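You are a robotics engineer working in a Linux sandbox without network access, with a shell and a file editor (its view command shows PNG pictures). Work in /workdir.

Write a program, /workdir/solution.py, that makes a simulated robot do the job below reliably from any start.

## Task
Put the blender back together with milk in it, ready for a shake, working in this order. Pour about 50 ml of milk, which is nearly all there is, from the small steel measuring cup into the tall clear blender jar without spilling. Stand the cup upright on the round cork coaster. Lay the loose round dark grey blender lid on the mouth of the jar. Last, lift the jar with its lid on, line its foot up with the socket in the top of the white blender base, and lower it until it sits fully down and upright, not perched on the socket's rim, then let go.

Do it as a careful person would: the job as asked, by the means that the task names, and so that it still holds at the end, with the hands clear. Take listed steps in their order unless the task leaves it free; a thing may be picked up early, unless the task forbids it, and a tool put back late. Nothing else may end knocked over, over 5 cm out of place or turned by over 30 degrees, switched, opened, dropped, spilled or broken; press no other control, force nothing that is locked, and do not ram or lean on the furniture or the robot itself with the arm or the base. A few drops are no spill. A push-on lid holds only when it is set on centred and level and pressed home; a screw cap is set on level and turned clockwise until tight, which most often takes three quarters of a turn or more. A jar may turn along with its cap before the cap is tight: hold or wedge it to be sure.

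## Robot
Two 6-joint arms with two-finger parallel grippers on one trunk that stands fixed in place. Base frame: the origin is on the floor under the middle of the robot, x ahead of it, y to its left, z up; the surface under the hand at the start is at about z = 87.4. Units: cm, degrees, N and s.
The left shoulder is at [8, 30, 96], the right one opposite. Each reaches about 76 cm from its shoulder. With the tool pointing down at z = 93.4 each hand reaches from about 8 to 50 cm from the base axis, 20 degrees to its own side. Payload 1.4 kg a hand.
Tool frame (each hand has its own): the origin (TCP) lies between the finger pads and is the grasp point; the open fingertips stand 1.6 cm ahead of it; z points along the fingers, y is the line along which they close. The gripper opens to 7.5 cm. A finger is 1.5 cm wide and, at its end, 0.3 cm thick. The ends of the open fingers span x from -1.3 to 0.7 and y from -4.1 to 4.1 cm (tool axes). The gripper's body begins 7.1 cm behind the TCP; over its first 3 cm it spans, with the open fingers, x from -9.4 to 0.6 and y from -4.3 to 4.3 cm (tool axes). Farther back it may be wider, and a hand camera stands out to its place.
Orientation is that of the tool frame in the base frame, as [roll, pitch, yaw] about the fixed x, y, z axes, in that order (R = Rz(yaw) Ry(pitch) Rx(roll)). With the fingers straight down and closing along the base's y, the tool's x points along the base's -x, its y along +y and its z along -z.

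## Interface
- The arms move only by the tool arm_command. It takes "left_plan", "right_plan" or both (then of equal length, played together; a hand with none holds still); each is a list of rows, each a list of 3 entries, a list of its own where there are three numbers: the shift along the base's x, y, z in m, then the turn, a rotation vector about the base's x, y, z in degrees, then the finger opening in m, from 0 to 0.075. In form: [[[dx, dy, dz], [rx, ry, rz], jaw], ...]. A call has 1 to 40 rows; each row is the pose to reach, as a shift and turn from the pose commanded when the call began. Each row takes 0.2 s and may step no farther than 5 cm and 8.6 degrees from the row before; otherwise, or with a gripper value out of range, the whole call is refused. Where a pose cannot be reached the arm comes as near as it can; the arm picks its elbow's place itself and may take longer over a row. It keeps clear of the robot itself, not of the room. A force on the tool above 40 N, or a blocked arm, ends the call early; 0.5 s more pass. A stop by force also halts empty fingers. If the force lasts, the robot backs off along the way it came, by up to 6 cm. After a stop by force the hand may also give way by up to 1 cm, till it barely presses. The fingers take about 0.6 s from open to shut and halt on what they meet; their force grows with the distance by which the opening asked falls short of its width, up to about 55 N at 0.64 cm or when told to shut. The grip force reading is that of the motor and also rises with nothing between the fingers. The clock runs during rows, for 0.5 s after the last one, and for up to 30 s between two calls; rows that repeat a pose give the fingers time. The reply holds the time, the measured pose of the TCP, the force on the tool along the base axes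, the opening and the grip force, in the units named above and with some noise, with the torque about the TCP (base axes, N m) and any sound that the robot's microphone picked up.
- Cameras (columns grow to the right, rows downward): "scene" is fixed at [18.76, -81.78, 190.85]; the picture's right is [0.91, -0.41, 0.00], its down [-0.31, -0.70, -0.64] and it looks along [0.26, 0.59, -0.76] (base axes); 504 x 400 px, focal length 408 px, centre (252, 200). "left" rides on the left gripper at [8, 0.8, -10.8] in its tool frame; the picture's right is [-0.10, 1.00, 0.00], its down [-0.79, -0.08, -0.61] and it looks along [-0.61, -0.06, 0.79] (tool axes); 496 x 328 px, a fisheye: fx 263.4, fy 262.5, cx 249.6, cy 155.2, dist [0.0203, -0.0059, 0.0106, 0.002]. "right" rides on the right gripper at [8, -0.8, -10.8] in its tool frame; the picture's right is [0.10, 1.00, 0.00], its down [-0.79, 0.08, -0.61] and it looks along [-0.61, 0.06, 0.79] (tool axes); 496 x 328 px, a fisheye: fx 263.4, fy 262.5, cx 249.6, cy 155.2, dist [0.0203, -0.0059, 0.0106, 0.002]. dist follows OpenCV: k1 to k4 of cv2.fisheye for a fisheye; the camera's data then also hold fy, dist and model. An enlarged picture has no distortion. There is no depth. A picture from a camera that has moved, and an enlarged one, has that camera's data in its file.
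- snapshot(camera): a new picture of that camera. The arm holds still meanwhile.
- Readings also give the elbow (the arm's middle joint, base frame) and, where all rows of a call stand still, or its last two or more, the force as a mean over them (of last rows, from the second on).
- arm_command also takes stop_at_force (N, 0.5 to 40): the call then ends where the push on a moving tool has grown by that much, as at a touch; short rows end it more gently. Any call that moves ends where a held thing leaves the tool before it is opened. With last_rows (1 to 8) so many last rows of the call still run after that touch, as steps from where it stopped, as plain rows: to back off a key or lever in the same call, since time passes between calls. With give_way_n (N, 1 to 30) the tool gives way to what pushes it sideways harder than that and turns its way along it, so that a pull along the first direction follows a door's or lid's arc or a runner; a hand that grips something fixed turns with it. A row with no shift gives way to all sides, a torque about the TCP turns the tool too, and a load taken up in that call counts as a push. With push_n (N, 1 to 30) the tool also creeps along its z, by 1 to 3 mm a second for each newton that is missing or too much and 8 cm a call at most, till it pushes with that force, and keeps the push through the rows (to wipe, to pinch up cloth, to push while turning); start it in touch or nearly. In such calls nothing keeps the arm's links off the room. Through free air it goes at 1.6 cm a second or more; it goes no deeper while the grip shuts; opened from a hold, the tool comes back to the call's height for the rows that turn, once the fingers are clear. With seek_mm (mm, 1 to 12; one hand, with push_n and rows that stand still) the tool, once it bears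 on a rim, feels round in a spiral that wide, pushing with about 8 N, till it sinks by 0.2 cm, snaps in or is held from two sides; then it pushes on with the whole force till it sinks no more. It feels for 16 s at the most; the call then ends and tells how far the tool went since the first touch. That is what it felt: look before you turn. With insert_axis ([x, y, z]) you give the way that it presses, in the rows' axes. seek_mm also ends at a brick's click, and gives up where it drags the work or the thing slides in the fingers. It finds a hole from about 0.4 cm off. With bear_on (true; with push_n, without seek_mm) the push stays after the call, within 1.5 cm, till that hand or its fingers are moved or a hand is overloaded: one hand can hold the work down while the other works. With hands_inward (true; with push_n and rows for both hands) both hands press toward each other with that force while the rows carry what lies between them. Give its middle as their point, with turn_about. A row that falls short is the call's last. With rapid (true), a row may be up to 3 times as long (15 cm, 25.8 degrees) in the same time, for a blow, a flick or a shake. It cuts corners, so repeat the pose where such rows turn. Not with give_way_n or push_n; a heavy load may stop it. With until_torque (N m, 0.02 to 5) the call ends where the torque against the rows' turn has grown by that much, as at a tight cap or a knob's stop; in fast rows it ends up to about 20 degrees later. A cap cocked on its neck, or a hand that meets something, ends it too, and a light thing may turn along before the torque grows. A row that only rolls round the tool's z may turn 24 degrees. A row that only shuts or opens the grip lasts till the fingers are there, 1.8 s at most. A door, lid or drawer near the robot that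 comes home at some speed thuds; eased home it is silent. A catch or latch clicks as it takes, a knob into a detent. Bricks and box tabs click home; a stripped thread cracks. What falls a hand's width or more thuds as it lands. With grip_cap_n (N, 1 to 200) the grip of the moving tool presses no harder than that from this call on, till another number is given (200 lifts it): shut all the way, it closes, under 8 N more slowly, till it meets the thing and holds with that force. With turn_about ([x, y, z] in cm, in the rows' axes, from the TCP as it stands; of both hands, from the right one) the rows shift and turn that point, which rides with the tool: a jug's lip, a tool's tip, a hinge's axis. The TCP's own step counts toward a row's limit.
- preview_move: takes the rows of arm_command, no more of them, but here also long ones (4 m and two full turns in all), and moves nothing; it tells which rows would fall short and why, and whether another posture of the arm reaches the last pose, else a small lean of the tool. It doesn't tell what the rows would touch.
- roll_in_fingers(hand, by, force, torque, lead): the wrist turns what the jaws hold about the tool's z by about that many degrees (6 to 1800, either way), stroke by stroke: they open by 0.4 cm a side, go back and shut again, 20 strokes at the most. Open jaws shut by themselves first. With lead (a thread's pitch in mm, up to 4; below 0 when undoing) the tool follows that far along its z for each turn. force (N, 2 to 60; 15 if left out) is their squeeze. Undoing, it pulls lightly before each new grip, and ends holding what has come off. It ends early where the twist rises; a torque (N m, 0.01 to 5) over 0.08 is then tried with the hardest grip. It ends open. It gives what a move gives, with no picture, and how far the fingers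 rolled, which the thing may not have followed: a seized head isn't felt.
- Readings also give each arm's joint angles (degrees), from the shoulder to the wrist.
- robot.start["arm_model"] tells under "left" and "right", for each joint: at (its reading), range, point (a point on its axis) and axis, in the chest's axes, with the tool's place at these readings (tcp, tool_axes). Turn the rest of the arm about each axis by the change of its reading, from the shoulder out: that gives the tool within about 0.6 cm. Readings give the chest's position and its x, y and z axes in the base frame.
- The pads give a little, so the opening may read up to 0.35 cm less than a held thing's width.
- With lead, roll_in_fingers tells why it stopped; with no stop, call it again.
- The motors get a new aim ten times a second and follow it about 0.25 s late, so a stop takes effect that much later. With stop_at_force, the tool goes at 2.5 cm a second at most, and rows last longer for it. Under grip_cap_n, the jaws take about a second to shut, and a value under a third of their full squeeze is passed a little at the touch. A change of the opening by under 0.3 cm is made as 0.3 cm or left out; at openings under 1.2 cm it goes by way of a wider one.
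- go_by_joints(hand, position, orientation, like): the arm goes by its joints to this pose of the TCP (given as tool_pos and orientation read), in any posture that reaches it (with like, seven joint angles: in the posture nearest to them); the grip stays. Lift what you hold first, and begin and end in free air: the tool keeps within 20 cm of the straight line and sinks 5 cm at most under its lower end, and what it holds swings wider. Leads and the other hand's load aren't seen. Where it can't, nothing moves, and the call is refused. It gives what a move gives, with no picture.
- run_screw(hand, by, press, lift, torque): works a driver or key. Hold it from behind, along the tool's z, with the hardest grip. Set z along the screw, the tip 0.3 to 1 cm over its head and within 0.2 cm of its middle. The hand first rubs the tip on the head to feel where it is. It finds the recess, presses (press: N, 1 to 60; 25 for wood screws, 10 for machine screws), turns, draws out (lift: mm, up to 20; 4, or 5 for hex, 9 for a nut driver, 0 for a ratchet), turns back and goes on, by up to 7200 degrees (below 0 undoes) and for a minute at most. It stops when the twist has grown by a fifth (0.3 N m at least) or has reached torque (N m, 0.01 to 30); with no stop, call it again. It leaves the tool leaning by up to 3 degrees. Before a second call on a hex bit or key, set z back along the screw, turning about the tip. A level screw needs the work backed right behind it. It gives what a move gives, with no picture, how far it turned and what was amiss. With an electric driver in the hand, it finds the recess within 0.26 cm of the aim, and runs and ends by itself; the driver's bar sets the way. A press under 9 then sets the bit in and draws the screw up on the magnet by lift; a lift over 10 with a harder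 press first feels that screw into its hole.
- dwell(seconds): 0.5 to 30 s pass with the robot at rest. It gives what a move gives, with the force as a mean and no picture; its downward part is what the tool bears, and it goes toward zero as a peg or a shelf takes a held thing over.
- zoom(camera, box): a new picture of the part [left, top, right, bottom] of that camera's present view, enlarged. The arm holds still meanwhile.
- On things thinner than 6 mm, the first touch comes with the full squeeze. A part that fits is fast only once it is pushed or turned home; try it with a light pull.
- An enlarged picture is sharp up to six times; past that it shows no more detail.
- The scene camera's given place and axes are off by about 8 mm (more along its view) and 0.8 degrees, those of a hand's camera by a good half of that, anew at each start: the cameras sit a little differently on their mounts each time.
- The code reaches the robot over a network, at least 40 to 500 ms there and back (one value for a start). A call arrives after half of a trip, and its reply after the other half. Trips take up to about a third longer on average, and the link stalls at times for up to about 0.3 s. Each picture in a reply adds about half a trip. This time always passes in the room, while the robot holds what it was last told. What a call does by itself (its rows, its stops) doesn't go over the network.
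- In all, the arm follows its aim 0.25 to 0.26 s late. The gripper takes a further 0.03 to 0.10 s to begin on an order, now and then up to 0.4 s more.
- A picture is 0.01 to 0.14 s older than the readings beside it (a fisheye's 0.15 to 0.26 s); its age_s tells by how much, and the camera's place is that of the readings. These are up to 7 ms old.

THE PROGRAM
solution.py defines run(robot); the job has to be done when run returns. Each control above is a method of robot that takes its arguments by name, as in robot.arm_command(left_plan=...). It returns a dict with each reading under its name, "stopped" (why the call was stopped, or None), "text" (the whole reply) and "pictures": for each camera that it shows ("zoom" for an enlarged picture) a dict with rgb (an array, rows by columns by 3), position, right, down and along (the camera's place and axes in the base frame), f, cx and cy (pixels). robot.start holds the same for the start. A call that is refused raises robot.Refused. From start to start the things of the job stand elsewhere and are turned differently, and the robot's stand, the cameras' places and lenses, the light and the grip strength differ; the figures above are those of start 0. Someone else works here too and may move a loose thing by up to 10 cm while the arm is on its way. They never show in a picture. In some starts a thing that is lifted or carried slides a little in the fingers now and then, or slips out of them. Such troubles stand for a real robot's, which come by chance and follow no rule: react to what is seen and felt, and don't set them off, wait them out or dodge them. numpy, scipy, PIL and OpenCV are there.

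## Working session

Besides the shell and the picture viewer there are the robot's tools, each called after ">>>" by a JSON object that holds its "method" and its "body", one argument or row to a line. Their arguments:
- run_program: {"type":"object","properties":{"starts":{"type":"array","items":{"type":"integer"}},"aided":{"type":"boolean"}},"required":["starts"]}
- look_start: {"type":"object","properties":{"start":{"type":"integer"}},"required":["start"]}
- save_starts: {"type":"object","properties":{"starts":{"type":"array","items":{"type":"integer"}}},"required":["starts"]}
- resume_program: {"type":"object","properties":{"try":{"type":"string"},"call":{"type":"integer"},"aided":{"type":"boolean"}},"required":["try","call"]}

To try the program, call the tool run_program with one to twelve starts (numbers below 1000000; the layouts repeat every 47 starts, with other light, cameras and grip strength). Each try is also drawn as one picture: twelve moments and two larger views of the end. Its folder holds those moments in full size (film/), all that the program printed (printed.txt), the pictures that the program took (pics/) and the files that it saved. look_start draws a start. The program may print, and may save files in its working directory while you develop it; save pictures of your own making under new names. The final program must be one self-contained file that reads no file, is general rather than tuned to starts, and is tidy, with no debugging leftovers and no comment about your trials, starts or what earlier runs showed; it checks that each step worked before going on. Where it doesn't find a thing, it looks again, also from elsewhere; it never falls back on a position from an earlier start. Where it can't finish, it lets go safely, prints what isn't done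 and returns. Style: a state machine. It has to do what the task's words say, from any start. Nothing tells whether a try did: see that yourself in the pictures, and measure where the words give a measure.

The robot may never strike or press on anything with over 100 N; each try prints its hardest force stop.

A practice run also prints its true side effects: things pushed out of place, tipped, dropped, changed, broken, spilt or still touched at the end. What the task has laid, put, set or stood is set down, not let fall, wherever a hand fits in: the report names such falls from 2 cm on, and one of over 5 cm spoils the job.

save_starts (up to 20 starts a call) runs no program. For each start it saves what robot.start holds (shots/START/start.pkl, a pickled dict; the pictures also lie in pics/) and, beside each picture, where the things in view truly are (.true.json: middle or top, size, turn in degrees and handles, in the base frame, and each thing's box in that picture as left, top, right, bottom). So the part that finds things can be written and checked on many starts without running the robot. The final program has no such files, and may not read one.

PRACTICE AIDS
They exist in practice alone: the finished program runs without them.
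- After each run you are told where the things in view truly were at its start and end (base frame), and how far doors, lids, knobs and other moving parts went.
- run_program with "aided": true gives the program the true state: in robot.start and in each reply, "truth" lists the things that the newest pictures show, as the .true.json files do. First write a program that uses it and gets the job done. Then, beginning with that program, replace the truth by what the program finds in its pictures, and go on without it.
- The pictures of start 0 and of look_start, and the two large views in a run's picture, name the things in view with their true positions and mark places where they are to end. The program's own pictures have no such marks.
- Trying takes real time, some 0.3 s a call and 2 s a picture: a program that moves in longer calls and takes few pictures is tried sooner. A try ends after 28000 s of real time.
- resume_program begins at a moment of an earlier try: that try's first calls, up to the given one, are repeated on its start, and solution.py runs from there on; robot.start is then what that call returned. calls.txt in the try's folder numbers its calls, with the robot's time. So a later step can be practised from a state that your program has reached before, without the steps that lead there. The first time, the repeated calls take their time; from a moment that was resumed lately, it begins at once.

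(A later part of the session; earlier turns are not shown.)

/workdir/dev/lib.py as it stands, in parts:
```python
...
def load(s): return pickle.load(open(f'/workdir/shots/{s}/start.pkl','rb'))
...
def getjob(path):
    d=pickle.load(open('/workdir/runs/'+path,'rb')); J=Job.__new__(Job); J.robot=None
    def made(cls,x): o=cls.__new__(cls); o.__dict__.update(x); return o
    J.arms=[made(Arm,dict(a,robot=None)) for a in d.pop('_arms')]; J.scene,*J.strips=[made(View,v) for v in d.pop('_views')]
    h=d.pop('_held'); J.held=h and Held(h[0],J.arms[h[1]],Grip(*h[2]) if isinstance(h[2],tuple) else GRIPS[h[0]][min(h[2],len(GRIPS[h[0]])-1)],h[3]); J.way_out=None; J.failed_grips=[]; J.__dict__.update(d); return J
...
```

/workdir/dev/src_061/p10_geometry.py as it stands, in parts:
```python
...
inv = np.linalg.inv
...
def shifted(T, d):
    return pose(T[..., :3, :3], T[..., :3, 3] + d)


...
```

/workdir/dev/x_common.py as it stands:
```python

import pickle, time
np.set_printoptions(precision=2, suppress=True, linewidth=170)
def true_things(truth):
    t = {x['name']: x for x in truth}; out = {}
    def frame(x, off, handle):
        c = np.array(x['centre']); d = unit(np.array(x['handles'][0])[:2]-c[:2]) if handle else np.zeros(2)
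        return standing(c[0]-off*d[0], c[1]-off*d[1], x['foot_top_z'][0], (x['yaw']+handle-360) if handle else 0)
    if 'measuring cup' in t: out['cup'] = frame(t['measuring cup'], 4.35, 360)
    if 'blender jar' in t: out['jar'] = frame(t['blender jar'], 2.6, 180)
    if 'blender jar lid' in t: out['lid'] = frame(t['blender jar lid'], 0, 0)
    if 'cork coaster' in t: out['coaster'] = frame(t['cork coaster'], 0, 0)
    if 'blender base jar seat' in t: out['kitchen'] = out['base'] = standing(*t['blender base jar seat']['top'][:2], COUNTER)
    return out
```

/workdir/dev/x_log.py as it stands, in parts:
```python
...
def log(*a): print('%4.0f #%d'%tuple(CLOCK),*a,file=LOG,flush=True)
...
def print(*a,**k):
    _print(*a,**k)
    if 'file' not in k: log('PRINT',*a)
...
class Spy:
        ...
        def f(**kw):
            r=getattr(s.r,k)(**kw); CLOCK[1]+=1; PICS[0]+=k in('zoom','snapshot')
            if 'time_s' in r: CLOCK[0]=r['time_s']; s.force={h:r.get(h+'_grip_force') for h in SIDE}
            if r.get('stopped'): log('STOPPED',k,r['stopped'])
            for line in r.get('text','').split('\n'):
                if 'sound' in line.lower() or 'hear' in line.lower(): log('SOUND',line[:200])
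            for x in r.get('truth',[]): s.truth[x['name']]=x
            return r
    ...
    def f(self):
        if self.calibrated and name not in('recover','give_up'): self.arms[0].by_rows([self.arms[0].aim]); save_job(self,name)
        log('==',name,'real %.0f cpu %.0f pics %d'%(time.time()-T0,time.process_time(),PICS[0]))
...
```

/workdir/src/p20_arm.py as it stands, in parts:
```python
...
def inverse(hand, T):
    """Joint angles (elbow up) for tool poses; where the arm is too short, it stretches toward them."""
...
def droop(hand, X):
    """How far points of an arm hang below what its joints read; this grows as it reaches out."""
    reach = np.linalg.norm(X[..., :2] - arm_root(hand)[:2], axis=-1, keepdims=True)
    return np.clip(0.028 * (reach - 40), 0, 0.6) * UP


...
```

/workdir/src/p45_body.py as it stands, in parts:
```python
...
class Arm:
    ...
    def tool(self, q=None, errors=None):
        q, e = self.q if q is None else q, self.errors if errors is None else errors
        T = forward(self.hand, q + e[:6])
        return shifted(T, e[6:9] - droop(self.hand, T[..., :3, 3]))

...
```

```bash
cd /workdir/runs; grep -n -E "== |PRINT|plan|closed [0-9]|held closed" 064_start507/log.txt | sed -n '/take_jar/,$p' | cut -c1-190 | sed 's/held closed jar/H/; s/ real.*//; s/TRUE.* t/t/' | head -110
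```

```text
123: 659 #455 == take_jar
126: 659 #457 plan closed jar 1.4 right b77/l98/z13 None
128: 682 #473 closed 1.58 F 58.0
129: 684 #478 H (45.14,-17.85,94.10 h124.4 t0.8) d [-0.04 -0.14 -0.04] [-0.9 -0.1 -0.2] [0.6  0.17] w 1.58 F 58.0 t1 z93.6 L88
130: 692 #480 == seat_jar
131: 692 #483 H (45.26,-17.48,94.22 h125.3 t0.2) d [-0.05  0.07  0.07] [-0.1 -0.1  0.4] [0.59 0.13] w 1.58 F 57.4 t1 z93.7 L89
132: 702 #488 H (50.57,-16.61,98.46 h130.9 t0.7) d [-0.15  0.53 -0.16] [1.  0.4 1.3] [0.59 0.08] w 1.58 F 58.4 t1 z98.0 L90
133: 710 #494 H (61.74,-15.17,107.01 h141.2 t1.8) d [ 0.11  0.76 -0.55] [0.4 0.7 0.5] [0.64 0.03] w 1.58 F 58.1 t2 z106.7 L91
134: 720 #500 H (74.97,-13.97,109.30 h152.3 t2.8) d [0.8  1.07 1.96] [ 1.  -2.2 -0.1] [0.51 0.05] w 1.58 F 57.6 t4 z108.5 L92
135: 720 #500 PRINT seat_jar: the closed jar has slid in the fingers
136: 720 #500 == recover
137: 727 #502 == take_jar
139: 727 #503 plan closed jar 0.1 right b74/l96/z11 None
140: 728 #504 == seat_jar
141: 728 #507 H (74.14,-14.47,107.73 h152.1 t4.6) d [-0.83 -0.5  -1.56] [-0.2  2.1 -0.1] [0.7  0.03] w 1.58 F 58.5 t5 z107.4 L94
142: 736 #511 H (74.10,-17.28,107.94 h134.1 t2.1) d [-0.29 -0.54 -0.71] [-0.5  0.6 -0.7] [0.72 0.01] w 1.58 F 58.2 t3 z107.6 L95
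143: 736 #511 PRINT seat_jar: the closed jar has slid in the fingers
144: 736 #511 == recover
145: 745 #515 == take_jar
147: 745 #516 plan closed jar 0.3 right b75/l99/z13 None
148: 746 #517 == seat_jar
149: 746 #520 H (73.54,-17.54,109.18 h133.2 t3.5) d [-0.16 -0.06 -3.12] [-0.7  2.7 -0.7] [ 0.7  -0.01] w 1.58 F 58.2 t4 z108.7 L97
150: 746 #520 PRINT seat_jar: the closed jar has slid in the fingers
151: 746 #520 == recover
152: 754 #522 == take_jar
154: 754 #523 plan closed jar 0.9 right b76/l102/z16 None
155: 756 #524 == seat_jar
156: 756 #527 H (73.57,-17.49,109.13 h133.6 t3.6) d [ 0.03  0.05 -0.05] [-0.1  0.   0.4] [ 0.69 -0.  ] w 1.58 F 58.0 t4 z108.7 L99
157: 764 #532 H (75.21,-15.39,111.03 h150.1 t1.6) d [1.5  1.24 3.46] [ 1.4 -2.7 -0.6] [0.44 0.04] w 1.58 F 57.8 t3 z112.5 L100
158: 764 #532 PRINT seat_jar: the closed jar has slid in the fingers
159: 764 #532 == recover
160: 772 #534 == free_hand
161: 772 #537 H (75.26,-15.39,111.08 h149.7 t1.6) d [0.05 0.   0.05] [ 0.  -0.2 -0.3] [0.46 0.03] w 1.58 F 58.3 t3 z112.5 L101
162: 785 #544 H (58.53,-18.07,106.24 h123.9 t2.2) d [-1.28 -0.57 -0.62] [-0.8  0.5  0. ] [0.5  0.04] w 1.58 F 58.6 t2 z106.6 L102
163: 795 #551 H (51.18,-19.46,94.61 h119.6 t1.1) d [-0.75 -1.09  1.22] [ 0.1 -0.9 -0.3] [0.54 0.16] w 1.58 F 57.6 t1 z94.1 L103
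164: 795 #551 PRINT free_hand: the closed jar has slid in the fingers
165: 795 #551 == recover
166: 802 #553 == free_hand
167: 802 #556 H (51.13,-19.45,94.59 h119.6 t1.0) d [-0.06  0.01 -0.02] [ 0.   0.1 -0. ] [0.54 0.15] w 1.58 F 58.1 t1 z94.0 L104
168: 811 #561 H (48.75,-17.16,94.15 h150.8 t1.2) d [-0.57  0.34 -0.13] [0.4 1.  0.5] [0.6  0.09] w 1.58 F 57.8 t1 z93.4 L105
169: 811 #563 H (48.68,-17.19,94.17 h150.6 t1.1) d [-0.07 -0.03  0.02] [-0.1  0.1 -0.3] [0.61 0.1 ] w 1.58 F 57.8 t1 z93.4 L106
170: 824 #567 H (49.28,-17.74,93.85 h150.4 t0.3) d [ 0.01  0.02 -0.05] [ 0.  -0.1  0.6] [0.59 0.09] w 1.58 F 57.8 t1 z93.1 L107
173: 841 #577 == take_jar
176: 841 #579 plan closed jar 2.1 right b77/l98/z13 None
178: 852 #588 closed 1.55 F 58.1
179: 854 #593 H (48.79,-17.48,94.07 h149.1 t1.1) d [-0.73 -0.05  0.17] [-0.2  0.6 -0.6] [0.62 0.09] w 1.55 F 58.0 t2 z93.2 L112
180: 863 #596 == seat_jar
181: 863 #599 H (50.02,-17.59,94.09 h150.1 t0.5) d [0.1  0.02 0.  ] [ 0.1 -0.1  0.6] [0.59 0.1 ] w 1.55 F 58.2 t0 z93.5 L113
182: 873 #604 H (53.14,-17.50,97.67 h149.4 t1.0) d [-0.16  0.21 -0.08] [0.5 0.4 0.5] [0.56 0.1 ] w 1.55 F 57.5 t1 z96.8 L114
183: 883 #611 H (63.50,-17.39,108.36 h145.5 t0.2) d [ 0.44  0.66 -0.38] [-0. -0. -0.] [0.66 0.02] w 1.55 F 58.2 t1 z108.3 L115
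184: 892 #617 H (76.53,-14.02,110.55 h151.3 t2.1) d [1.59 1.31 2.55] [ 1.  -4.1  0.2] [0.44 0.06] w 1.55 F 58.5 t1 z110.6 L116
185: 892 #617 PRINT seat_jar: the closed jar has slid in the fingers
186: 892 #617 == recover
187: 900 #619 == take_jar
189: 900 #620 plan closed jar 0.0 right b76/l95/z11 None
190: 901 #621 == seat_jar
191: 901 #624 H (74.59,-15.06,107.90 h151.5 t3.3) d [-1.94 -1.04 -2.65] [-0.6  4.   0.3] [0.69 0.03] w 1.55 F 58.3 t3 z107.4 L118
192: 901 #624 PRINT seat_jar: the closed jar has slid in the fingers
193: 901 #624 == recover
194: 910 #628 == take_jar
196: 910 #629 plan closed jar 2.0 right b76/l98/z13 None
197: 912 #630 == seat_jar
198: 912 #633 H (72.90,-15.25,109.06 h150.9 t4.4) d [-0.92 -0.17 -1.86] [-0.4  1.1 -0.6] [0.63 0.01] w 1.55 F 58.4 t4 z108.7 L120
199: 919 #637 H (73.18,-16.70,107.66 h147.5 t0.8) d [-1.55 -0.12 -2.29] [-0.3  2.4 -1.7] [0.61 0.02] w 1.55 F 57.7 t1 z107.8 L121
200: 919 #637 PRINT seat_jar: the closed jar has slid in the fingers
201: 919 #637 == recover
202: 929 #641 == take_jar
204: 929 #642 plan closed jar 6.8 right b78/l101/z17 (45.23,-17.78,91.40 h120.0 t0.0)
205: 929 #645 H (73.61,-16.73,111.10 h149.5 t1.0) d [ 1.27 -0.05  1.38] [-0.2 -1.3  2. ] [0.54 0.02] w 1.55 F 58.1 t1 z111.2 L123
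206: 942 #650 H (66.86,-16.25,108.73 h154.4 t3.6) d [-2.2  -0.24 -6.18] [ 0.5  8.7 -5.7] [0.42 0.07] w 1.55 F 57.7 t3 z107.6 L124
207: 942 #650 PRINT take_jar: the closed jar has slid in the fingers
208: 942 #650 == recover
209: 960 #652 == free_hand
210: 960 #655 H (66.86,-16.25,108.73 h154.4 t3.6) d [0. 0. 0.] [0. 0. 0.] [-0.05  0.03] w 1.55 F 58.3 t5 z116.1 L125
211: 985 #661 H (58.74,-15.25,103.32 h95.1 t4.8) d [0. 0. 0.] [0. 0. 0.] [0.01 0.01] w 1.55 F 58.2 t13 z110.9 L126
212:1005 #667 H (57.47,-12.70,94.14 h74.3 t1.6) d [0. 0. 0.] [0. 0. 0.] [ 0.05 -0.02] w 1.55 F 57.8 t11 z101.5 L127
213:1005 #669 H (57.47,-12.70,94.14 h74.3 t1.6) d [0. 0. 0.] [0. 0. 0.] [ 0.04 -0.03] w 1.55 F 57.8 t11 z101.6 L128
214:1042 #674 H (57.18,-12.77,93.93 h74.9 t0.3) d [0. 0. 0.] [0. 0. 0.] [0.04 0.  ] w 1.55 F 58.0 t12 z101.1 L129
217:1072 #684 == take_jar
220:1072 #686 plan closed jar 5.9 right b86/l90/z13 (45.23,-17.78,91.40 h120.0 t0.0)
222:1088 #697 closed 1.54 F 57.7
223:1092 #701 H (56.20,-14.00,93.04 h73.6 t1.7) d [ 0.08 -0.1  -0.18] [-0.6  0.1  0.3] [0.48 0.14] w 1.54 F 57.2 t1 z92.5 L134
224:1099 #705 H (56.05,-14.02,94.34 h72.2 t0.2) d [-0.09  0.04  0.06] [-0.2  0.  -1. ] [0.41 0.13] w 1.54 F 58.0 t1 z94.1 L135
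225:1109 #710 H (51.88,-15.78,94.83 h92.4 t0.5) d [ 0.08  0.11 -0.01] [0.4 0.4 0.2] [0.51 0.11] w 1.54 F 57.4 t1 z94.5 L136
226:1118 #716 H (44.62,-17.66,93.77 h119.8 t1.4) d [-0.4  -0.18 -0.16] [-0.6  0.8  0.3] [0.59 0.1 ] w 1.54 F 57.9 t2 z93.0 L137
227:1118 #718 H (44.68,-17.52,93.68 h120.4 t1.3) d [ 0.06  0.14 -0.09] [ 0.3 -0.   0.7] [0.62 0.08] w 1.54 F 57.9 t2 z93.0 L138
230:1143 #730 == take_jar
233:1143 #732 plan closed jar 1.4 right b77/l98/z13 None
235:1159 #746 closed 1.59 F 58.1
236:1161 #751 H (45.52,-17.64,94.06 h121.0 t0.9) d [ 0.06 -0.1  -0.1 ] [-0.7 -0.3 -0. ] [0.6  0.17] w 1.58 F 58.2 t0 z93.6 L143
237:1170 #755 == seat_jar
238:1170 #758 H (45.35,-17.63,94.24 h120.0 t0.4) d [-0.11  0.1   0.06] [ 0.2  0.1 -0.4] [0.59 0.14] w 1.58 F 57.9 t1 z93.8 L144
239:1180 #763 H (50.34,-16.73,98.73 h128.8 t1.2) d [-0.18  0.49 -0.15] [0.8 0.5 1.4] [0.56 0.09] w 1.58 F 57.9 t1 z98.2 L145
240:1189 #769 H (62.36,-15.49,108.30 h147.5 t2.5) d [ 0.1   0.79 -0.6 ] [0.5 0.9 0.1] [0.67 0.03] w 1.58 F 58.5 t3 z107.9 L146
241:1198 #775 H (75.60,-13.75,109.86 h151.1 t2.1) d [1.51 1.28 2.37] [ 0.9 -4.  -0.1] [0.46 0.04] w 1.58 F 58.2 t3 z108.9 L147
242:1198 #775 PRINT seat_jar: the closed jar has slid in the fingers
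243:1198 #775 == recover
244:1206 #777 == take_jar
246:1206 #778 plan closed jar 0.0 right b75/l95/z11 None
247:1207 #779 == seat_jar
248:1207 #782 H (73.98,-14.57,107.86 h150.9 t4.6) d [-1.62 -0.82 -1.99] [-0.3  3.3 -0.1] [0.71 0.05] w 1.58 F 58.3 t5 z107.3 L149
249:1214 #786 H (72.87,-17.34,107.95 h134.7 t3.2) d [-0.45 -0.44 -2.11] [-1.1  2.8 -0.1] [ 0.71 -0.01] w 1.58 F 58.2 t3 z108.3 L150
250:1214 #786 PRINT seat_jar: the closed jar has slid in the fingers
251:1214 #786 == recover
252:1224 #790 == take_jar
254:1224 #791 plan closed jar 1.5 right b76/l101/z15 None
255:1225 #792 == seat_jar
256:1225 #795 H (72.98,-17.46,110.23 h134.1 t3.3) d [ 0.   -0.11 -0.23] [-0.1 -0.3 -0.2] [ 0.67 -0.  ] w 1.58 F 57.7 t4 z109.8 L152
257:1232 #799 H (74.55,-15.96,111.02 h150.6 t1.7) d [-0.22  0.32  1.02] [ 0.9 -0.2  0.8] [0.56 0.05] w 1.58 F 57.9 t2 z110.9 L153
258:1232 #802 H (74.63,-15.91,111.12 h150.2 t1.9) d [0.08 0.05 0.1 ] [ 0.1 -0.2 -0.4] [0.55 0.05] w 1.58 F 57.9 t2 z111.0 L154
```

```bash
cd /workdir/dev; export OMP_NUM_THREADS=1; cat sl.py; grep -n -E "SOUND|STOPPED" ../runs/064_*/log.txt | cut -c1-220 | head; sed -n 213,220p ../runs/064_start507/log.txt | cut -c1-200; python sl.py 064_start507 4 91 92 97 100 124 125 129 130
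```

```text
from lib import *
ims=[]
for a in sys.argv[3:]:
    i,_,k=a.partition(':'); d=getlook(sys.argv[1],int(i))
    for j,l in enumerate(d['looks']):
        if k=='' or int(k)==j: ims.append(overlay(l,whole(d['name']),d['T'])); cv2.putText(ims[-1],i,(5,20),0,.7,(0,255,0),2)
tile(ims,int(sys.argv[2]))
1005 #669 held closed jar (57.47,-12.70,94.14 h74.3 t1.6) d [0. 0. 0.] [0. 0. 0.] [ 0.04 -0.03] w 1.55 F 57.8 TRUE [56.2, -11.7, 114.7] y-102.0 t11 z101.6 L128
1042 #674 held closed jar (57.18,-12.77,93.93 h74.9 t0.3) d [0. 0. 0.] [0. 0. 0.] [0.04 0.  ] w 1.55 F 58.0 TRUE [56.4, -11.3, 114.3] y-101.0 t12 z101.1 L129
1064 #678 lowered [-0.75  0.78 -4.  ]
1069 #683 refine closed jar True (56.33,-13.69,91.40 h75.1 t0.0) d [-0.15 -1.69  0.  ] [0.59 0.17] TRUE [55.9, -11.6, 102.4] y-106.0 t0 z91.4 L130
1072 #684 == take_jar real 2593 cpu 473 pics 351
1072 #685 refine closed jar True (56.27,-13.80,91.40 h74.3 t0.0) d [-0.06 -0.11  0.  ] [0.63] TRUE [55.9, -11.6, 102.4] y-106.0 t0 z91.4 L131
1072 #686 refine base True (77.71,-15.77,91.40 h0.0 t0.0) d [-0.02  0.02  0.  ] [0.6] TRUE [76.5, -16.5, 104.9] y-80.0 tNone z0 L132
1072 #686 plan closed jar 5.9 right b86/l90/z13 (45.23,-17.78,91.40 h120.0 t0.0)
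```

View /workdir/dev/a.png

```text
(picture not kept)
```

```bash
cd /workdir; cat src/p60_outlines.py
```

```text
# ---------------------------------------------------------------- finding things by their outlines


def edge(points, thick=0.0, seen_from=(0, 0), dark=0.0, weight=1.0):
    """Rows of an outline. Each holds a place and its direction, the offset from there to the silhouette
    of a round body, two directions from which the edge shows, the side that is darker, and a weight."""
    columns = [points, unit(np.gradient(points, axis=0)), *seen_from]
    numbers = np.broadcast_arrays(thick, dark * weight, weight * (dark == 0), points[:, 0])[:3]
    return np.c_[np.hstack([np.broadcast_to(c, points.shape) for c in columns]), np.transpose(numbers)]


def hoop(radius, z, half=0, above=0, step=0.6, **kind):
    """A level circle, or its near (1) or far (-1) half, as seen from above (1) or below (-1)."""
    n = int(2 * np.pi * radius / step)
    return edge(ring(radius, z, n), seen_from=(half * ring(1, 0, n), above * UP), **kind)


def flanks(line, radius, step=0.6, dark=0.0, **kind):
    """Both silhouettes of a round body along a line."""
    rows = along(np.c_[line, np.broadcast_to(radius, len(line))], step)
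    return np.vstack([edge(rows[:, :3], s * rows[:, 3], dark=s * dark, **kind) for s in (1, -1)])


def upright_line(*heights):
    return np.outer(heights, UP)


def raised(outline, height):
    return outline + np.r_[0, 0, height, np.zeros(outline.shape[1] - 3)]


CUP_HANDLE = along([[5.0, -0.7, 5.1], [11.45, -1.0, 5.1], [12.15, -0.7, 5.1], [12.45, 0, 5.1],
                    [12.15, 0.7, 5.1], [11.45, 1.0, 5.1], [5.0, 0.7, 5.1]], 0.4)
CUP_OUTLINE = np.vstack([hoop(3.82, 5.08, half=1, thick=0.1, step=0.4), hoop(3.82, 5.08, half=-1, above=1, thick=0.1),
                         hoop(3.82, 5.08, above=1, thick=-0.09, step=0.4), hoop(3.52, 0.12, half=1),
                         flanks(upright_line(0.5, 4.7), [3.56, 3.79], 0.4)])
FOOT_OUTLINE = np.vstack([hoop(4.76, 0, half=1, above=1, dark=1, step=0.4),
                          flanks(upright_line(0.2, 2.2), 4.78, dark=1),
                          hoop(4.84, 3.15, half=1, weight=0.5), hoop(5.6, 4.5, half=1, weight=0.5)])
GLASS_OUTLINE = np.vstack([FOOT_OUTLINE, flanks(upright_line(5.5, 21.5), [5.84, 7.18])])
HANDLE_OUTLINE = flanks(JAR_HANDLE, TUBE, 0.4)
LID_OUTLINE = np.vstack([hoop(7.4, 1.69, half=1), hoop(7.4, 1.69, half=-1, above=1, dark=1),
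                         hoop(7.3, 0.86, half=1, weight=0.5), hoop(7.3, 0.86, half=-1, above=-1, dark=-1),
                         hoop(1.98, 4.28, above=1, step=0.4), hoop(1.98, 1.76, half=1, above=1, step=0.4, weight=0.5),
                         flanks(upright_line(2.0, 4.1), KNOB, 0.4, seen_from=(0, UP))])

# For each thing the part that looks the same from all round, and the part that tells its heading.
OUTLINES = {
    "cup": (CUP_OUTLINE, edge(CUP_HANDLE)),
    "jar": (np.vstack([GLASS_OUTLINE, hoop(7.1, 22.05), hoop(4.8, 3.0, half=-1, above=1, dark=1)]), HANDLE_OUTLINE),
    "closed jar": (np.vstack([GLASS_OUTLINE, raised(LID_OUTLINE, LID_ON_JAR[2, 3])]), HANDLE_OUTLINE),
    "lid": (LID_OUTLINE, None),
    "coaster": (hoop(4.76, COASTER_TOP, step=0.4), None),
    "base": (np.vstack([hoop(SOCKET_INNER, SOCKET_RIM), hoop(SOCKET_OUTER, SOCKET_RIM),
                        hoop(SOCKET_INNER, SOCKET_FLOOR, half=-1, above=1, weight=0.5),
                        flanks(upright_line(SOCKET_FLOOR + 0.3, SOCKET_RIM - 0.2), SOCKET_OUTER, 0.4)]), None),
}


# The least scores of these parts at which a thing counts as seen, and a ball (x, z, radius) around it.
LEAST = {"cup": (0.36, 0.30), "jar": (0.27, 0.20), "closed jar": (0.36, 0.20),
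         "lid": (0.39,), "coaster": (0.5,), "base": (0.36,)}
BOUNDS = {"cup": (4, 3, 9.5), "jar": (1, 11, 15), "closed jar": (1, 12, 16),
          "lid": (0, 2, 9), "coaster": (0, 0, 7), "base": (0, 15, 8)}

# Balls that cover the parts of a thing through which nothing shows, and the edge of the wall cupboard.
LID_COVER = np.vstack([np.c_[ring(5.3, 1.3, 10), np.full(10, 2.3)], [0, 0, 1.8, 3.4]])
CUP_COVER = np.vstack([np.c_[ring(2.5, 1.0, 12), np.full(12, 1.7)], [0, 0, 2.7, 4.3]])
COVERS = {"cup": CUP_COVER, "lid": LID_COVER, "jar": np.array([[0, 0, 2.2, 5.8]]),
          "closed jar": np.vstack([moved_balls(LID_ON_JAR, LID_COVER), [0, 0, 2.2, 5.8]]),
          "kitchen": along([[-1.5, -40, 51, 6], [-1.5, 60, 51, 6]], 3.0)}
DIRECTIONS = unit(np.random.default_rng(0).normal(size=(200, 3)))


def bounds(name, T, margin=0.0):
    x, z, radius = BOUNDS[name]
    return placed(T, [[x, 0, z]])[0], radius + margin


def silhouette(X, way, radius, eye):
    """Where the sight grazes a round body that runs along the way through X."""
    aside = np.cross(way, eye - X)
    return X + radius * aside / np.sqrt(np.maximum((aside * aside).sum(-1, keepdims=True) - radius ** 2, 1.0))


def whole(name):
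    return np.vstack([part for part in OUTLINES[name] if part is not None])


class Look:
    """The direction of the edges in a view, whatever their contrast, except where balls hide them."""

    BLURS = np.array([0.6, 1.0, 1.5, 2.2, 3.3, 5.0])

    def __init__(self, view, balls=()):
        self.view, self.blurred = view, {}
        log = np.log(view.rgb.astype(np.float32) + 12)
        grey, colour = log.mean(2), cv2.GaussianBlur(log[..., 0] - log[..., 2], (0, 0), 1.0)
        fine = cv2.GaussianBlur(grey, (0, 0), 0.5) - 0.8 * cv2.GaussianBlur(grey, (0, 0), 1.5)
        slopes = [cv2.Scharr(c, -1, 1, 0) + 1j * cv2.Scharr(c, -1, 0, 1) for c in (fine, colour, grey)]
        power = np.abs(slopes[0]) ** 2 + np.abs(slopes[1]) ** 2
        either = (slopes[0] ** 2 + slopes[1] ** 2) / (power + 2 * np.median(power) + 1e-6)
        signed = slopes[2] / np.sqrt(np.abs(slopes[2]) ** 2 + 4 * np.median(np.abs(slopes[2]) ** 2) + 1e-6)
        self.maps = np.dstack([either.real, either.imag, signed.real, signed.imag]).astype(np.float32)
        self.free = np.ones(grey.shape, np.float32)
        for *centre, radius in balls:
            sight = unit(centre - view.eye)
            if sight @ view.T[:3, 2] > 0.2:
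                across = unit(np.cross(sight, view.T[:3, 0]))
                rim = centre + ring(radius, 0, 12) @ [across, np.cross(sight, across), sight]
                cv2.fillConvexPoly(self.free, view.project(rim).round().astype(np.int32), 0)

    def _lookup(self, uv, pixels):
        blur = self.BLURS[np.abs(self.BLURS - pixels).argmin()]
        if blur not in self.blurred:
            soft = cv2.GaussianBlur(self.maps, (0, 0), blur)
            self.blurred[blur] = np.pad(np.dstack([soft * self.free[..., None], self.free]), ((1, 1), (1, 1), (0, 0)))
        u, v = (np.clip(uv[..., i] + 1.5, 0, self.view.size[i] + 1).astype(int) for i in (0, 1))
        return self.blurred[blur][v, u]

    def match(self, outline, T, grain, like):
        """Summed agreement of the outline at the poses T with the edges, and the summed weight that shows.

        Each piece counts by its length in the picture; which pieces face the camera goes by the poses in like.
        """
        view = self.view
        X, way = placed(T, outline[:, :3]), outline[:, 3:6] @ np.swapaxes(T[..., :3, :3], -1, -2)
        to_eye = ((view.eye - like[..., None, :3, 3]) @ like[..., :3, :3]) - outline[:, :3]
        far = np.linalg.norm(to_eye, axis=-1)
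        facing, level = ((to_eye * outline[:, i:i + 3]).sum(-1) / far for i in (6, 9))
        shows = (facing >= 0) & ((level > 0.08) | (outline[:, 11] == 0))
        length = np.sqrt(np.maximum(1 - ((to_eye * outline[:, 3:6]).sum(-1) / far) ** 2, 0))
        length *= shows * np.minimum(np.linalg.norm(view.eye - like[..., None, :3, 3], axis=-1) / far, 1.5)
        X = silhouette(X, way, outline[:, 12:13], view.eye)
        uv = view.project(X)
        dx, dy = np.moveaxis(unit(view.project(X + 0.05 * way) - uv), -1, 0)
        c, s, gx, gy, free = np.moveaxis(self._lookup(uv, grain * view.focal[0] / far[0].mean()), -1, 0)
        dark, plain = outline[:, 13] * length, outline[:, 14] * length
        found = plain * (c * (dy * dy - dx * dx) - 2 * s * dx * dy) + dark * (gy * dx - gx * dy)
        return found.sum(-1), ((plain + np.abs(dark)) * free).sum(-1)


def matched(looks, outline, poses, grain=0.03, like=None):
    """For each pose, the shares of an outline that lie on edges and that show; edges are blurred by grain cm."""
    sums = [np.sum([look.match(outline, some, grain, some if like is None else like[None]) for look in looks], 0)
            for some in np.array_split(poses, len(poses) // 400 + 1)]
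    return np.hstack(sums) / np.abs(outline[:, 13:]).sum()


def agreement(looks, outline, poses, grain=0.03):
    """How well what shows of an outline lies on the edges at each pose, up to 1."""
    found, showing = matched(looks, outline, poses, grain)
    return found / np.maximum(showing, 0.4)


def score(looks, outline, T):
    return agreement(looks, outline, T[None])[0]


def missing(looks, name, T):
    """Whether enough of a thing's place shows, but not the thing."""
    found, showing = matched(looks, OUTLINES[name][0], T[None], 0.06)[:, 0]
    return showing > 0.3 and found < 0.45 * LEAST[name][0] * showing


def best_places(looks, outline, T, xs, ys, count=1):
    """The best distinct poses among those shifted from T over a level grid."""
    poses = shifted(T, np.dstack(np.meshgrid(xs, ys, 0.0)))
    step = xs[1] - xs[0]
    found = agreement(looks, outline, poses.reshape(-1, 4, 4), 0.6 * step).reshape(poses.shape[:2])
    peaks = found == maximum_filter(found, int(2.5 / step))
    return poses[peaks][np.argsort(-found[peaks])[:count]]


def search_widely(looks, outline, T, frame, spread):
    """The best pose that is found by polishing the best of many wild guesses around T."""
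    x = np.random.default_rng(0).normal(size=(12000, 6)) * spread
    poses = frame @ pose(turn(x[:, 3:]), x[:, :3]) @ inv(frame) @ T
    guesses = poses[np.argsort(-matched(looks, outline[::3], poses, 0.4)[0])[:5]]
    fits = np.array([polish(looks, outline, guess, frame, np.minimum(spread, [1, 1, 1, 5, 5, 5])) for guess in guesses])
    return fits[matched(looks, outline, fits)[0].argmax()]


def polish(looks, outline, T, frame, spread):
    """The best pose near T, by the cross-entropy method; spread is that of shifts and turns in the frame."""
    rng, spread, local = np.random.default_rng(0), np.asarray(spread, float), inv(frame) @ T
    mean, cov = np.zeros(6), np.eye(6)

    def poses_of(x):
        return frame @ pose(turn(x[..., 3:] * spread[3:]), x[..., :3] * spread[:3]) @ local

    for _ in range(12):
        x = rng.multivariate_normal(mean, cov, 70 * np.count_nonzero(spread))
        poses = poses_of(x)
        grain = 0.3 * placed(poses, outline[::8, :3]).std(0).mean()
        found = matched(looks, outline, poses, grain, poses_of(mean))[0] - 0.002 * (x * x) @ (spread > 0)
        best = x[np.argsort(-found)[:len(x) // 7]]
        mean, cov = best.mean(0), 0.8 * np.cov(best.T) + 0.2 * cov
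    return poses_of(mean)


def fit_standing(looks, name, T, reach):
    """The pose of a standing thing within reach of T, and how sure that is: from 1 on it counts as seen."""
    body, handle = OUTLINES[name]
    steps = np.arange(-reach, reach + 0.01, 0.15 + reach / 80)
    T = best_places(looks, body, T, steps, steps)[0]
    T = polish(looks, body, T, T, [0.15, 0.15, 0, 0, 0, 0])
    if handle is not None:
        poses = T @ standing(0, 0, 0, np.arange(0, 360, 0.7))
        T = poses[matched(looks, handle, poses, 0.08)[0].argmax()]
        T = polish(looks, whole(name), T, T, [0.05, 0.05, 0, 0, 0, 0.7])
    return T, min(score(looks, part, T) / least for part, least in zip(OUTLINES[name], LEAST[name]))


def milk_seen(looks, cup):
    """Millilitres in a standing cup, from the height at which the milk meets the far wall; None if unclear."""
    levels, arc, sums = np.arange(CUP_FLOOR - 0.1, 3.2, 0.02), edge(ring(CUP_INNER, 0, 120)[32:89]), 0
    for look in looks:
        T = polish([look], whole("cup"), cup, cup, [0.25, 0.25, 0, 0, 0, 1.0])
        poses = standing(T[0, 3], T[1, 3], T[2, 3] + levels, bearing(look.view.eye - T[:3, 3]))
        sums = sums + matched([look], arc, poses)[0] * (score([look], CUP_OUTLINE, T) > LEAST["cup"][0])
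    level = np.average(levels, weights=np.exp((sums - sums.max()) / 0.02))
    return np.pi * CUP_INNER ** 2 * max(level - CUP_FLOOR, 0) if sums.max() > 0.25 else None


def tilt_that_leaves(millilitres):
    """The tilt at which the cup holds no more than this."""
    tilts, x = np.arange(90, 20, -0.5), np.linspace(-CUP_INNER, CUP_INNER, 200)
    depth = np.maximum(CUP_HEIGHT - CUP_FLOOR - np.outer(np.tan(np.radians(tilts)), CUP_INNER - x), 0)
    return np.interp(millilitres, depth @ np.sqrt(CUP_INNER ** 2 - x * x) * 2 * (x[1] - x[0]), tilts)
```

```bash
cd /workdir/dev; export OMP_NUM_THREADS=1; cat > c7.py <<'E'
from lib import *
run='064_start507'
J=getjob(sorted(glob.glob(f'/workdir/runs/{run}/state*.pkl'),key=lambda f:int(f.split('state')[-1][:-4]))[0].split('runs/')[1])
arm=J.arms[1]; print(arm.errors.round(1))
for i in [88,89,90,91,92,94,95,97,99,100,101,102,103,104,115,116,118,120,121,123,124,125,126,127,129]:
    d=pickle.load(open(f'/workdir/runs/{run}/look{i:03d}.pkl','rb'))
    if d['kind']!='held': continue
    x=d['truth']['blender jar']; T=d['tool'][1]; G=d['views'][1]['given']; raw=G@inv(arm.mount)
    print(i,'q',inverse('right',raw).round(0),'raw',raw[:3,3].round(1),'model',T[:3,3].round(1),'jar',x['centre'],'diff',(np.array(x['centre'])-T[:3,3]).round(1),x['tilt'])
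E
python c7.py; sed -n 494,540p ../runs/064_start507/calls.txt | awk '{printf "%s:%s ", $1,substr($4,1,4)}'
```

```text
[-0.1 -0.7 -0.1 -5.9  0.   1.3 -1.1  0.1  0.  -0.5  0.4  0.4 -0.2 -0.6 -0. ]
88 q [ 39.  -9. 148. -50. 108.  -9.] raw [ 42.   -8.2 103.9] model [ 40.9  -8.  106.8] jar [42.7, -15.5, 104.7] diff [ 1.8 -7.5 -2.1] 1
89 q [ 39.  -9. 148. -50. 107.  -8.] raw [ 42.   -8.1 104.1] model [ 40.9  -7.9 107. ] jar [42.8, -15.2, 104.9] diff [ 1.9 -7.3 -2.1] 1
90 q [ 31.  -6. 134. -39.  95.  -7.] raw [ 46.7  -8.  108.4] model [ 45.6  -7.9 111.4] jar [47.9, -14.8, 109.1] diff [ 2.3 -6.9 -2.3] 1
91 q [ 18.   9.  97. -17.  73.  -3.] raw [ 56.6  -8.2 117.7] model [ 55.3  -8.2 120.5] jar [58.8, -14.2, 118.1] diff [ 3.5 -6.  -2.4] 2
92 q [10. 44. 40.  4. 53.  1.] raw [ 68.3  -9.4 120.3] model [ 67.2  -9.4 121.2] jar [71.3, -14.4, 120.2] diff [ 4.1 -5.  -1. ] 4
94 q [10. 44. 40.  4. 53.  1.] raw [ 68.3  -9.4 119.7] model [ 67.2  -9.4 121.2] jar [71.3, -14.4, 119.3] diff [ 4.1 -5.  -1.9] 5
95 q [15. 41. 46.  3. 75. -5.] raw [ 70.   -9.2 118.8] model [ 68.8  -9.2 121.6] jar [71.5, -16.0, 119.1] diff [ 2.7 -6.8 -2.5] 3
97 q [15. 47. 29. 15. 76. -5.] raw [ 70.2  -9.3 120.5] model [ 68.1  -9.4 125.8] jar [71.1, -16.2, 120.4] diff [ 3.  -6.8 -5.4] 4
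99 q [15. 47. 29. 15. 76. -5.] raw [ 70.2  -9.3 120.6] model [ 68.1  -9.4 125.8] jar [71.1, -16.2, 120.4] diff [ 3.  -6.8 -5.4] 4
100 q [ 8. 40. 43.  0. 52.  2.] raw [ 67.2 -11.2 123.9] model [ 66.1 -11.2 124.5] jar [70.1, -16.3, 123.9] diff [ 4.  -5.1 -0.6] 3
101 q [ 8. 40. 43.  0. 52.  2.] raw [ 67.2 -11.3 123.9] model [ 66.1 -11.2 124.5] jar [70.1, -16.3, 123.9] diff [ 4.  -5.1 -0.6] 3
102 q [ 25.   3. 108. -25.  95.  -8.] raw [ 54.4  -9.6 117.1] model [ 53.   -9.6 120. ] jar [54.9, -16.8, 118.0] diff [ 1.9 -7.2 -2. ] 2
103 q [ 32.   3. 137. -51. 106. -10.] raw [ 48.7  -9.5 104.2] model [ 47.6  -9.3 107.2] jar [48.8, -17.1, 105.3] diff [ 1.2 -7.8 -1.9] 1
104 q [ 32.   3. 137. -51. 106. -10.] raw [ 48.7  -9.5 104.2] model [ 47.6  -9.3 107.2] jar [48.8, -17.1, 105.2] diff [ 1.2 -7.8 -2. ] 1
115 q [ 12.  11.  93. -17.  61.  -3.] raw [ 57.7 -10.6 118.7] model [ 56.4 -10.6 121.3] jar [60.2, -16.4, 119.5] diff [ 3.8 -5.8 -1.8] 1
116 q [ 9. 47. 36.  4. 53.  1.] raw [ 69.4  -9.3 119.1] model [ 67.9  -9.4 121.4] jar [71.8, -14.7, 121.9] diff [ 3.9 -5.3  0.5] 1
118 q [ 9. 46. 38.  3. 53.  1.] raw [ 69.2  -9.4 119.2] model [ 67.9  -9.4 121.4] jar [71.8, -14.7, 119.1] diff [ 3.9 -5.3 -2.3] 3
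120 q [ 9. 51. 24. 13. 53.  1.] raw [ 68.6  -9.5 121.7] model [ 67.1  -9.5 124.5] jar [70.0, -15.1, 120.5] diff [ 2.9 -5.6 -4. ] 4
121 q [ 9. 42. 40. -2. 54. -3.] raw [ 68.3 -10.3 124. ] model [ 67.4 -10.2 124.4] jar [70.0, -16.0, 119.0] diff [ 2.6 -5.8 -5.4] 1
123 q [ 9. 50. 24. 13. 54. -2.] raw [ 68.7 -10.1 123. ] model [ 66.9 -10.2 126.6] jar [70.1, -16.0, 122.3] diff [ 3.2 -5.8 -4.3] 1
124 q [  6.  29.  54. -10.  41.   3.] raw [ 61.3 -11.3 128.9] model [ 60.  -11.2 129.8] jar [65.8, -15.5, 119.3] diff [  5.8  -4.3 -10.5] 3
125 q [ 6. 29. 55. -7. 41.  4.] raw [ 61.6 -11.3 127.3] model [ 60.  -11.2 129.8] jar [65.2, -15.6, 128.1] diff [ 5.2 -4.4 -1.7] 5
126 q [ 35.  31.  64. -13. 125. -28.] raw [ 62.1  -4.6 121.6] model [ 60.6  -4.5 123.3] jar [58.7, -12.6, 124.0] diff [-1.9 -8.1  0.7] 13
127 q [ 39.  47.  64. -45. 148. -42.] raw [ 62.6  -4.  113.6] model [ 60.9  -4.2 115. ] jar [56.2, -11.8, 114.7] diff [-4.7 -7.6 -0.3] 11
129 q [ 39.  47.  63. -42. 148. -41.] raw [ 62.6  -3.5 113. ] model [ 61.1  -3.7 114.4] jar [56.4, -11.3, 114.3] diff [-4.7 -7.6 -0.1] 12
494:snap 495:go_b 496:go_b 497:go_b 498:zoom 499:zoom 500:snap 501:zoom 502:arm_ 503:zoom 504:arm_ 505:zoom 506:zoom 507:snap 508:go_b 509:zoom 510:zoom 511:snap 512:go_b 513:go_b 514:zoom 515:arm_ 516:zoom 517:arm_ 518:zoom 519:zoom 520:snap 521:zoom 522:arm_ 523:zoom 524:arm_ 525:zoom 526:zoom 527:snap 528:go_b 529:go_b 530:zoom 531:zoom 532:snap 533:zoom 534:arm_ 535:zoom 536:zoom 537:snap 538:go_b 539:go_b 540:go_b 
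```

```bash
cd /workdir/dev; export OMP_NUM_THREADS=1; cat > c8.py <<'E'
from lib import *
import re
for run in sorted(os.path.basename(d) for d in glob.glob('/workdir/runs/06[014]_*')):
    fs=sorted(glob.glob(f'/workdir/runs/{run}/state*.pkl'),key=lambda f:int(f.split('state')[-1][:-4]))
    if not fs: continue
    J=getjob(fs[0].split('runs/')[1]); out=[]
    for line in open(f'/workdir/runs/{run}/log.txt'):
        if 'held closed jar' not in line and 'held jar' not in line: continue
        i=int(line.split(' L')[-1]); d=pickle.load(open(f'/workdir/runs/{run}/look{i:03d}.pkl','rb')); v=d['views'][1]
        if v['fisheye'] is None: continue
        k=int(np.argmin([np.linalg.norm(T[:3,3]-v['T'][:3,3]) for T in d['tool']])); arm=J.arms[k]
        T=d['tool'][k]; q=inverse(arm.hand,v['given']@inv(arm.mount)); now=arm.tool(q)
        if not run.startswith('064'): now=shifted(now,droop(arm.hand,now[:3,3]))
        out.append(np.linalg.norm(now[:3,3]-T[:3,3]))
    print(run,len(out),np.sort(out)[::-1][:5].round(1),J.arms[1].errors[:9].round(1))
E
timeout 280 python c8.py
```

```text
060_start485 11 [0.4 0.4 0.2 0.1 0.1] [ 0.1 -0.1 -0.4  1.4 -0.3  2.5  0.1  0.4 -0.2]
060_start486 10 [0.3 0.3 0.2 0.2 0.2] [ 0.6 -0.2 -0.4 -0.2  0.   2.4  0.4  0.2 -0.2]
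060_start494 10 [0.6 0.6 0.3 0.2 0.2] [ 0.1  0.3 -0.4  3.  -1.7 -0.1  1.   0.2 -0.4]
060_start495 12 [0.2 0.2 0.2 0.2 0.2] [ 0.8  0.1 -0.1  0.7  0.   0.5  0.3 -0.  -0.1]
060_start496 12 [0.3 0.2 0.2 0.2 0.2] [ 1.1  0.3 -0.2  2.1  2.1 -5.   0.7  0.5 -0.3]
060_start497 12 [0.1 0.1 0.1 0.1 0.1] [ 0.7  0.1 -0.1 -0.4  1.7 -1.   0.5  0.1 -0.2]
060_start498 12 [0.2 0.2 0.2 0.2 0.1] [ 0.3  0.  -0.4 -2.6 -0.2  3.3 -0.9  0.2 -0.1]
060_start499 11 [0.2 0.2 0.2 0.2 0.2] [ 0.9  0.5 -0.9 -1.7  3.3  0.2 -0.1  0.3 -0.1]
060_start500 10 [0.3 0.3 0.2 0.2 0.1] [ 0.3  0.1 -0.8 -2.3  1.4 -1.1 -0.1  0.2 -0.1]
060_start501 7 [0.2 0.2 0.2 0.1 0.1] [ 0.7 -0.1 -0.3 -1.9 -0.5 -0.8  0.9  0.1 -0.1]
060_start502 10 [0.3 0.2 0.2 0.2 0.2] [ 0.4 -0.1 -0.5  0.3 -0.2  0.9  0.5  0.2 -0.3]
060_start503 0 [] [ 0.1 -0.2 -0.1 -3.7 -1.1  0.2 -0.6  0.   0.4]
061_start496 12 [0.3 0.2 0.2 0.2 0.2] [ 1.2 -0.2  0.4  2.1  2.  -4.8  1.   0.5 -0. ]
061_start503 17 [0.4 0.4 0.3 0.2 0.2] [ 0.5 -0.  -0.9 -2.9 -0.5  0.8 -0.6 -0.  -0.1]
061_start504 10 [0.2 0.2 0.2 0.2 0.1] [ 0.2  0.  -0.7  2.3 -0.2 -1.1  1.2  0.2 -0.5]
061_start505 12 [0.2 0.2 0.2 0.2 0.2] [ 0.1 -0.3 -0.5  3.1 -0.2  0.4  1.8  0.2 -0.5]
061_start506 9 [0.4 0.3 0.2 0.2 0.2] [-0.1 -0.2 -0.4  0.4 -1.6  3.1  0.   0.  -0.3]
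061_start507 32 [2.4 2.4 2.2 1.6 1.5] [-0.1 -0.5 -0.4 -5.9  0.   1.3 -1.3  0.1  0. ]
061_start508 6 [0.2 0.2 0.2 0.2 0.1] [ 0.5 -0.  -0.4  1.7  0.4  2.   0.6 -0.  -0.3]
061_start509 11 [0.2 0.2 0.1 0.1 0.1] [ 0.4  0.1 -0.7 -0.5  2.  -2.6  0.6  0.3 -0.3]
061_start510 10 [0.4 0.4 0.2 0.2 0.2] [ 0.1  0.2 -0.6  1.4 -1.1 -2.   0.2  0.4 -0.3]
061_start511 11 [0.2 0.2 0.2 0.2 0.1] [ 0.2 -0.4  0.1 -0.4  0.8 -0.3  0.4  0.4 -0.3]
061_start512 6 [0.2 0.2 0.2 0.2 0.2] [ 0.5 -0.1 -0.1 -1.1  0.5  0.8 -0.5  0.4 -0.1]
061_start513 12 [0.3 0.3 0.3 0.2 0.2] [ 0.9 -0.4  0.   3.6  2.1  0.3  1.8 -0.1 -0.5]
064_start502 10 [0.2 0.2 0.2 0.2 0.2] [ 0.4  0.1 -0.4  0.3 -0.1  0.7  0.3  0.2 -0.1]
064_start507 83 [2.7 2.6 2.2 1.9 1.9] [-0.1 -0.7 -0.1 -5.9  0.   1.3 -1.1  0.1  0. ]
064_start509 10 [0.2 0.2 0.2 0.2 0.1] [ 0.3  0.  -0.3 -0.6  2.  -2.9  0.5  0.4 -0.2]
064_start511 10 [0.3 0.2 0.2 0.2 0.1] [ 0.2 -0.3  0.2 -0.5  0.8 -0.3  0.3  0.4 -0.3]
064_start514 10 [0.3 0.2 0.2 0.2 0.2] [ 0.7 -0.2  0.4  0.8  2.3  1.4  1.2  0.4 -0.2]
064_start515 10 [0.2 0.1 0.1 0.1 0.1] [ 0.8 -0.2  0.3 -0.3  2.4 -0.4  0.1  0.3 -0. ]
064_start516 10 [0.2 0.2 0.2 0.2 0.2] [ 0.1 -0.4 -0.2  1.4 -0.5  0.1  0.8  0.1 -0.2]
064_start517 12 [0.3 0.3 0.3 0.2 0.2] [ 0.3  0.3 -0.6  1.8 -0.5 -3.6  1.2  0.4 -0.3]
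064_start518 10 [0.2 0.2 0.2 0.1 0.1] [ 0.2 -0.2 -0.1 -2.9  1.   2.9 -0.2  0.1  0. ]
064_start519 10 [0.2 0.2 0.1 0.1 0.1] [ 0.5  0.1 -0.5 -0.6 -0.2  0.1  1.   0.2 -0.3]
064_start520 10 [0.3 0.2 0.2 0.2 0.1] [ 0.4 -0.1  0.1  1.4 -1.3  4.9  0.5 -0.2 -0.1]
064_start521 11 [0.2 0.1 0.1 0.1 0.1] [-0.7  0.1  0.1  0.9 -2.6 -0.2  1.3 -0.  -0.1]
```

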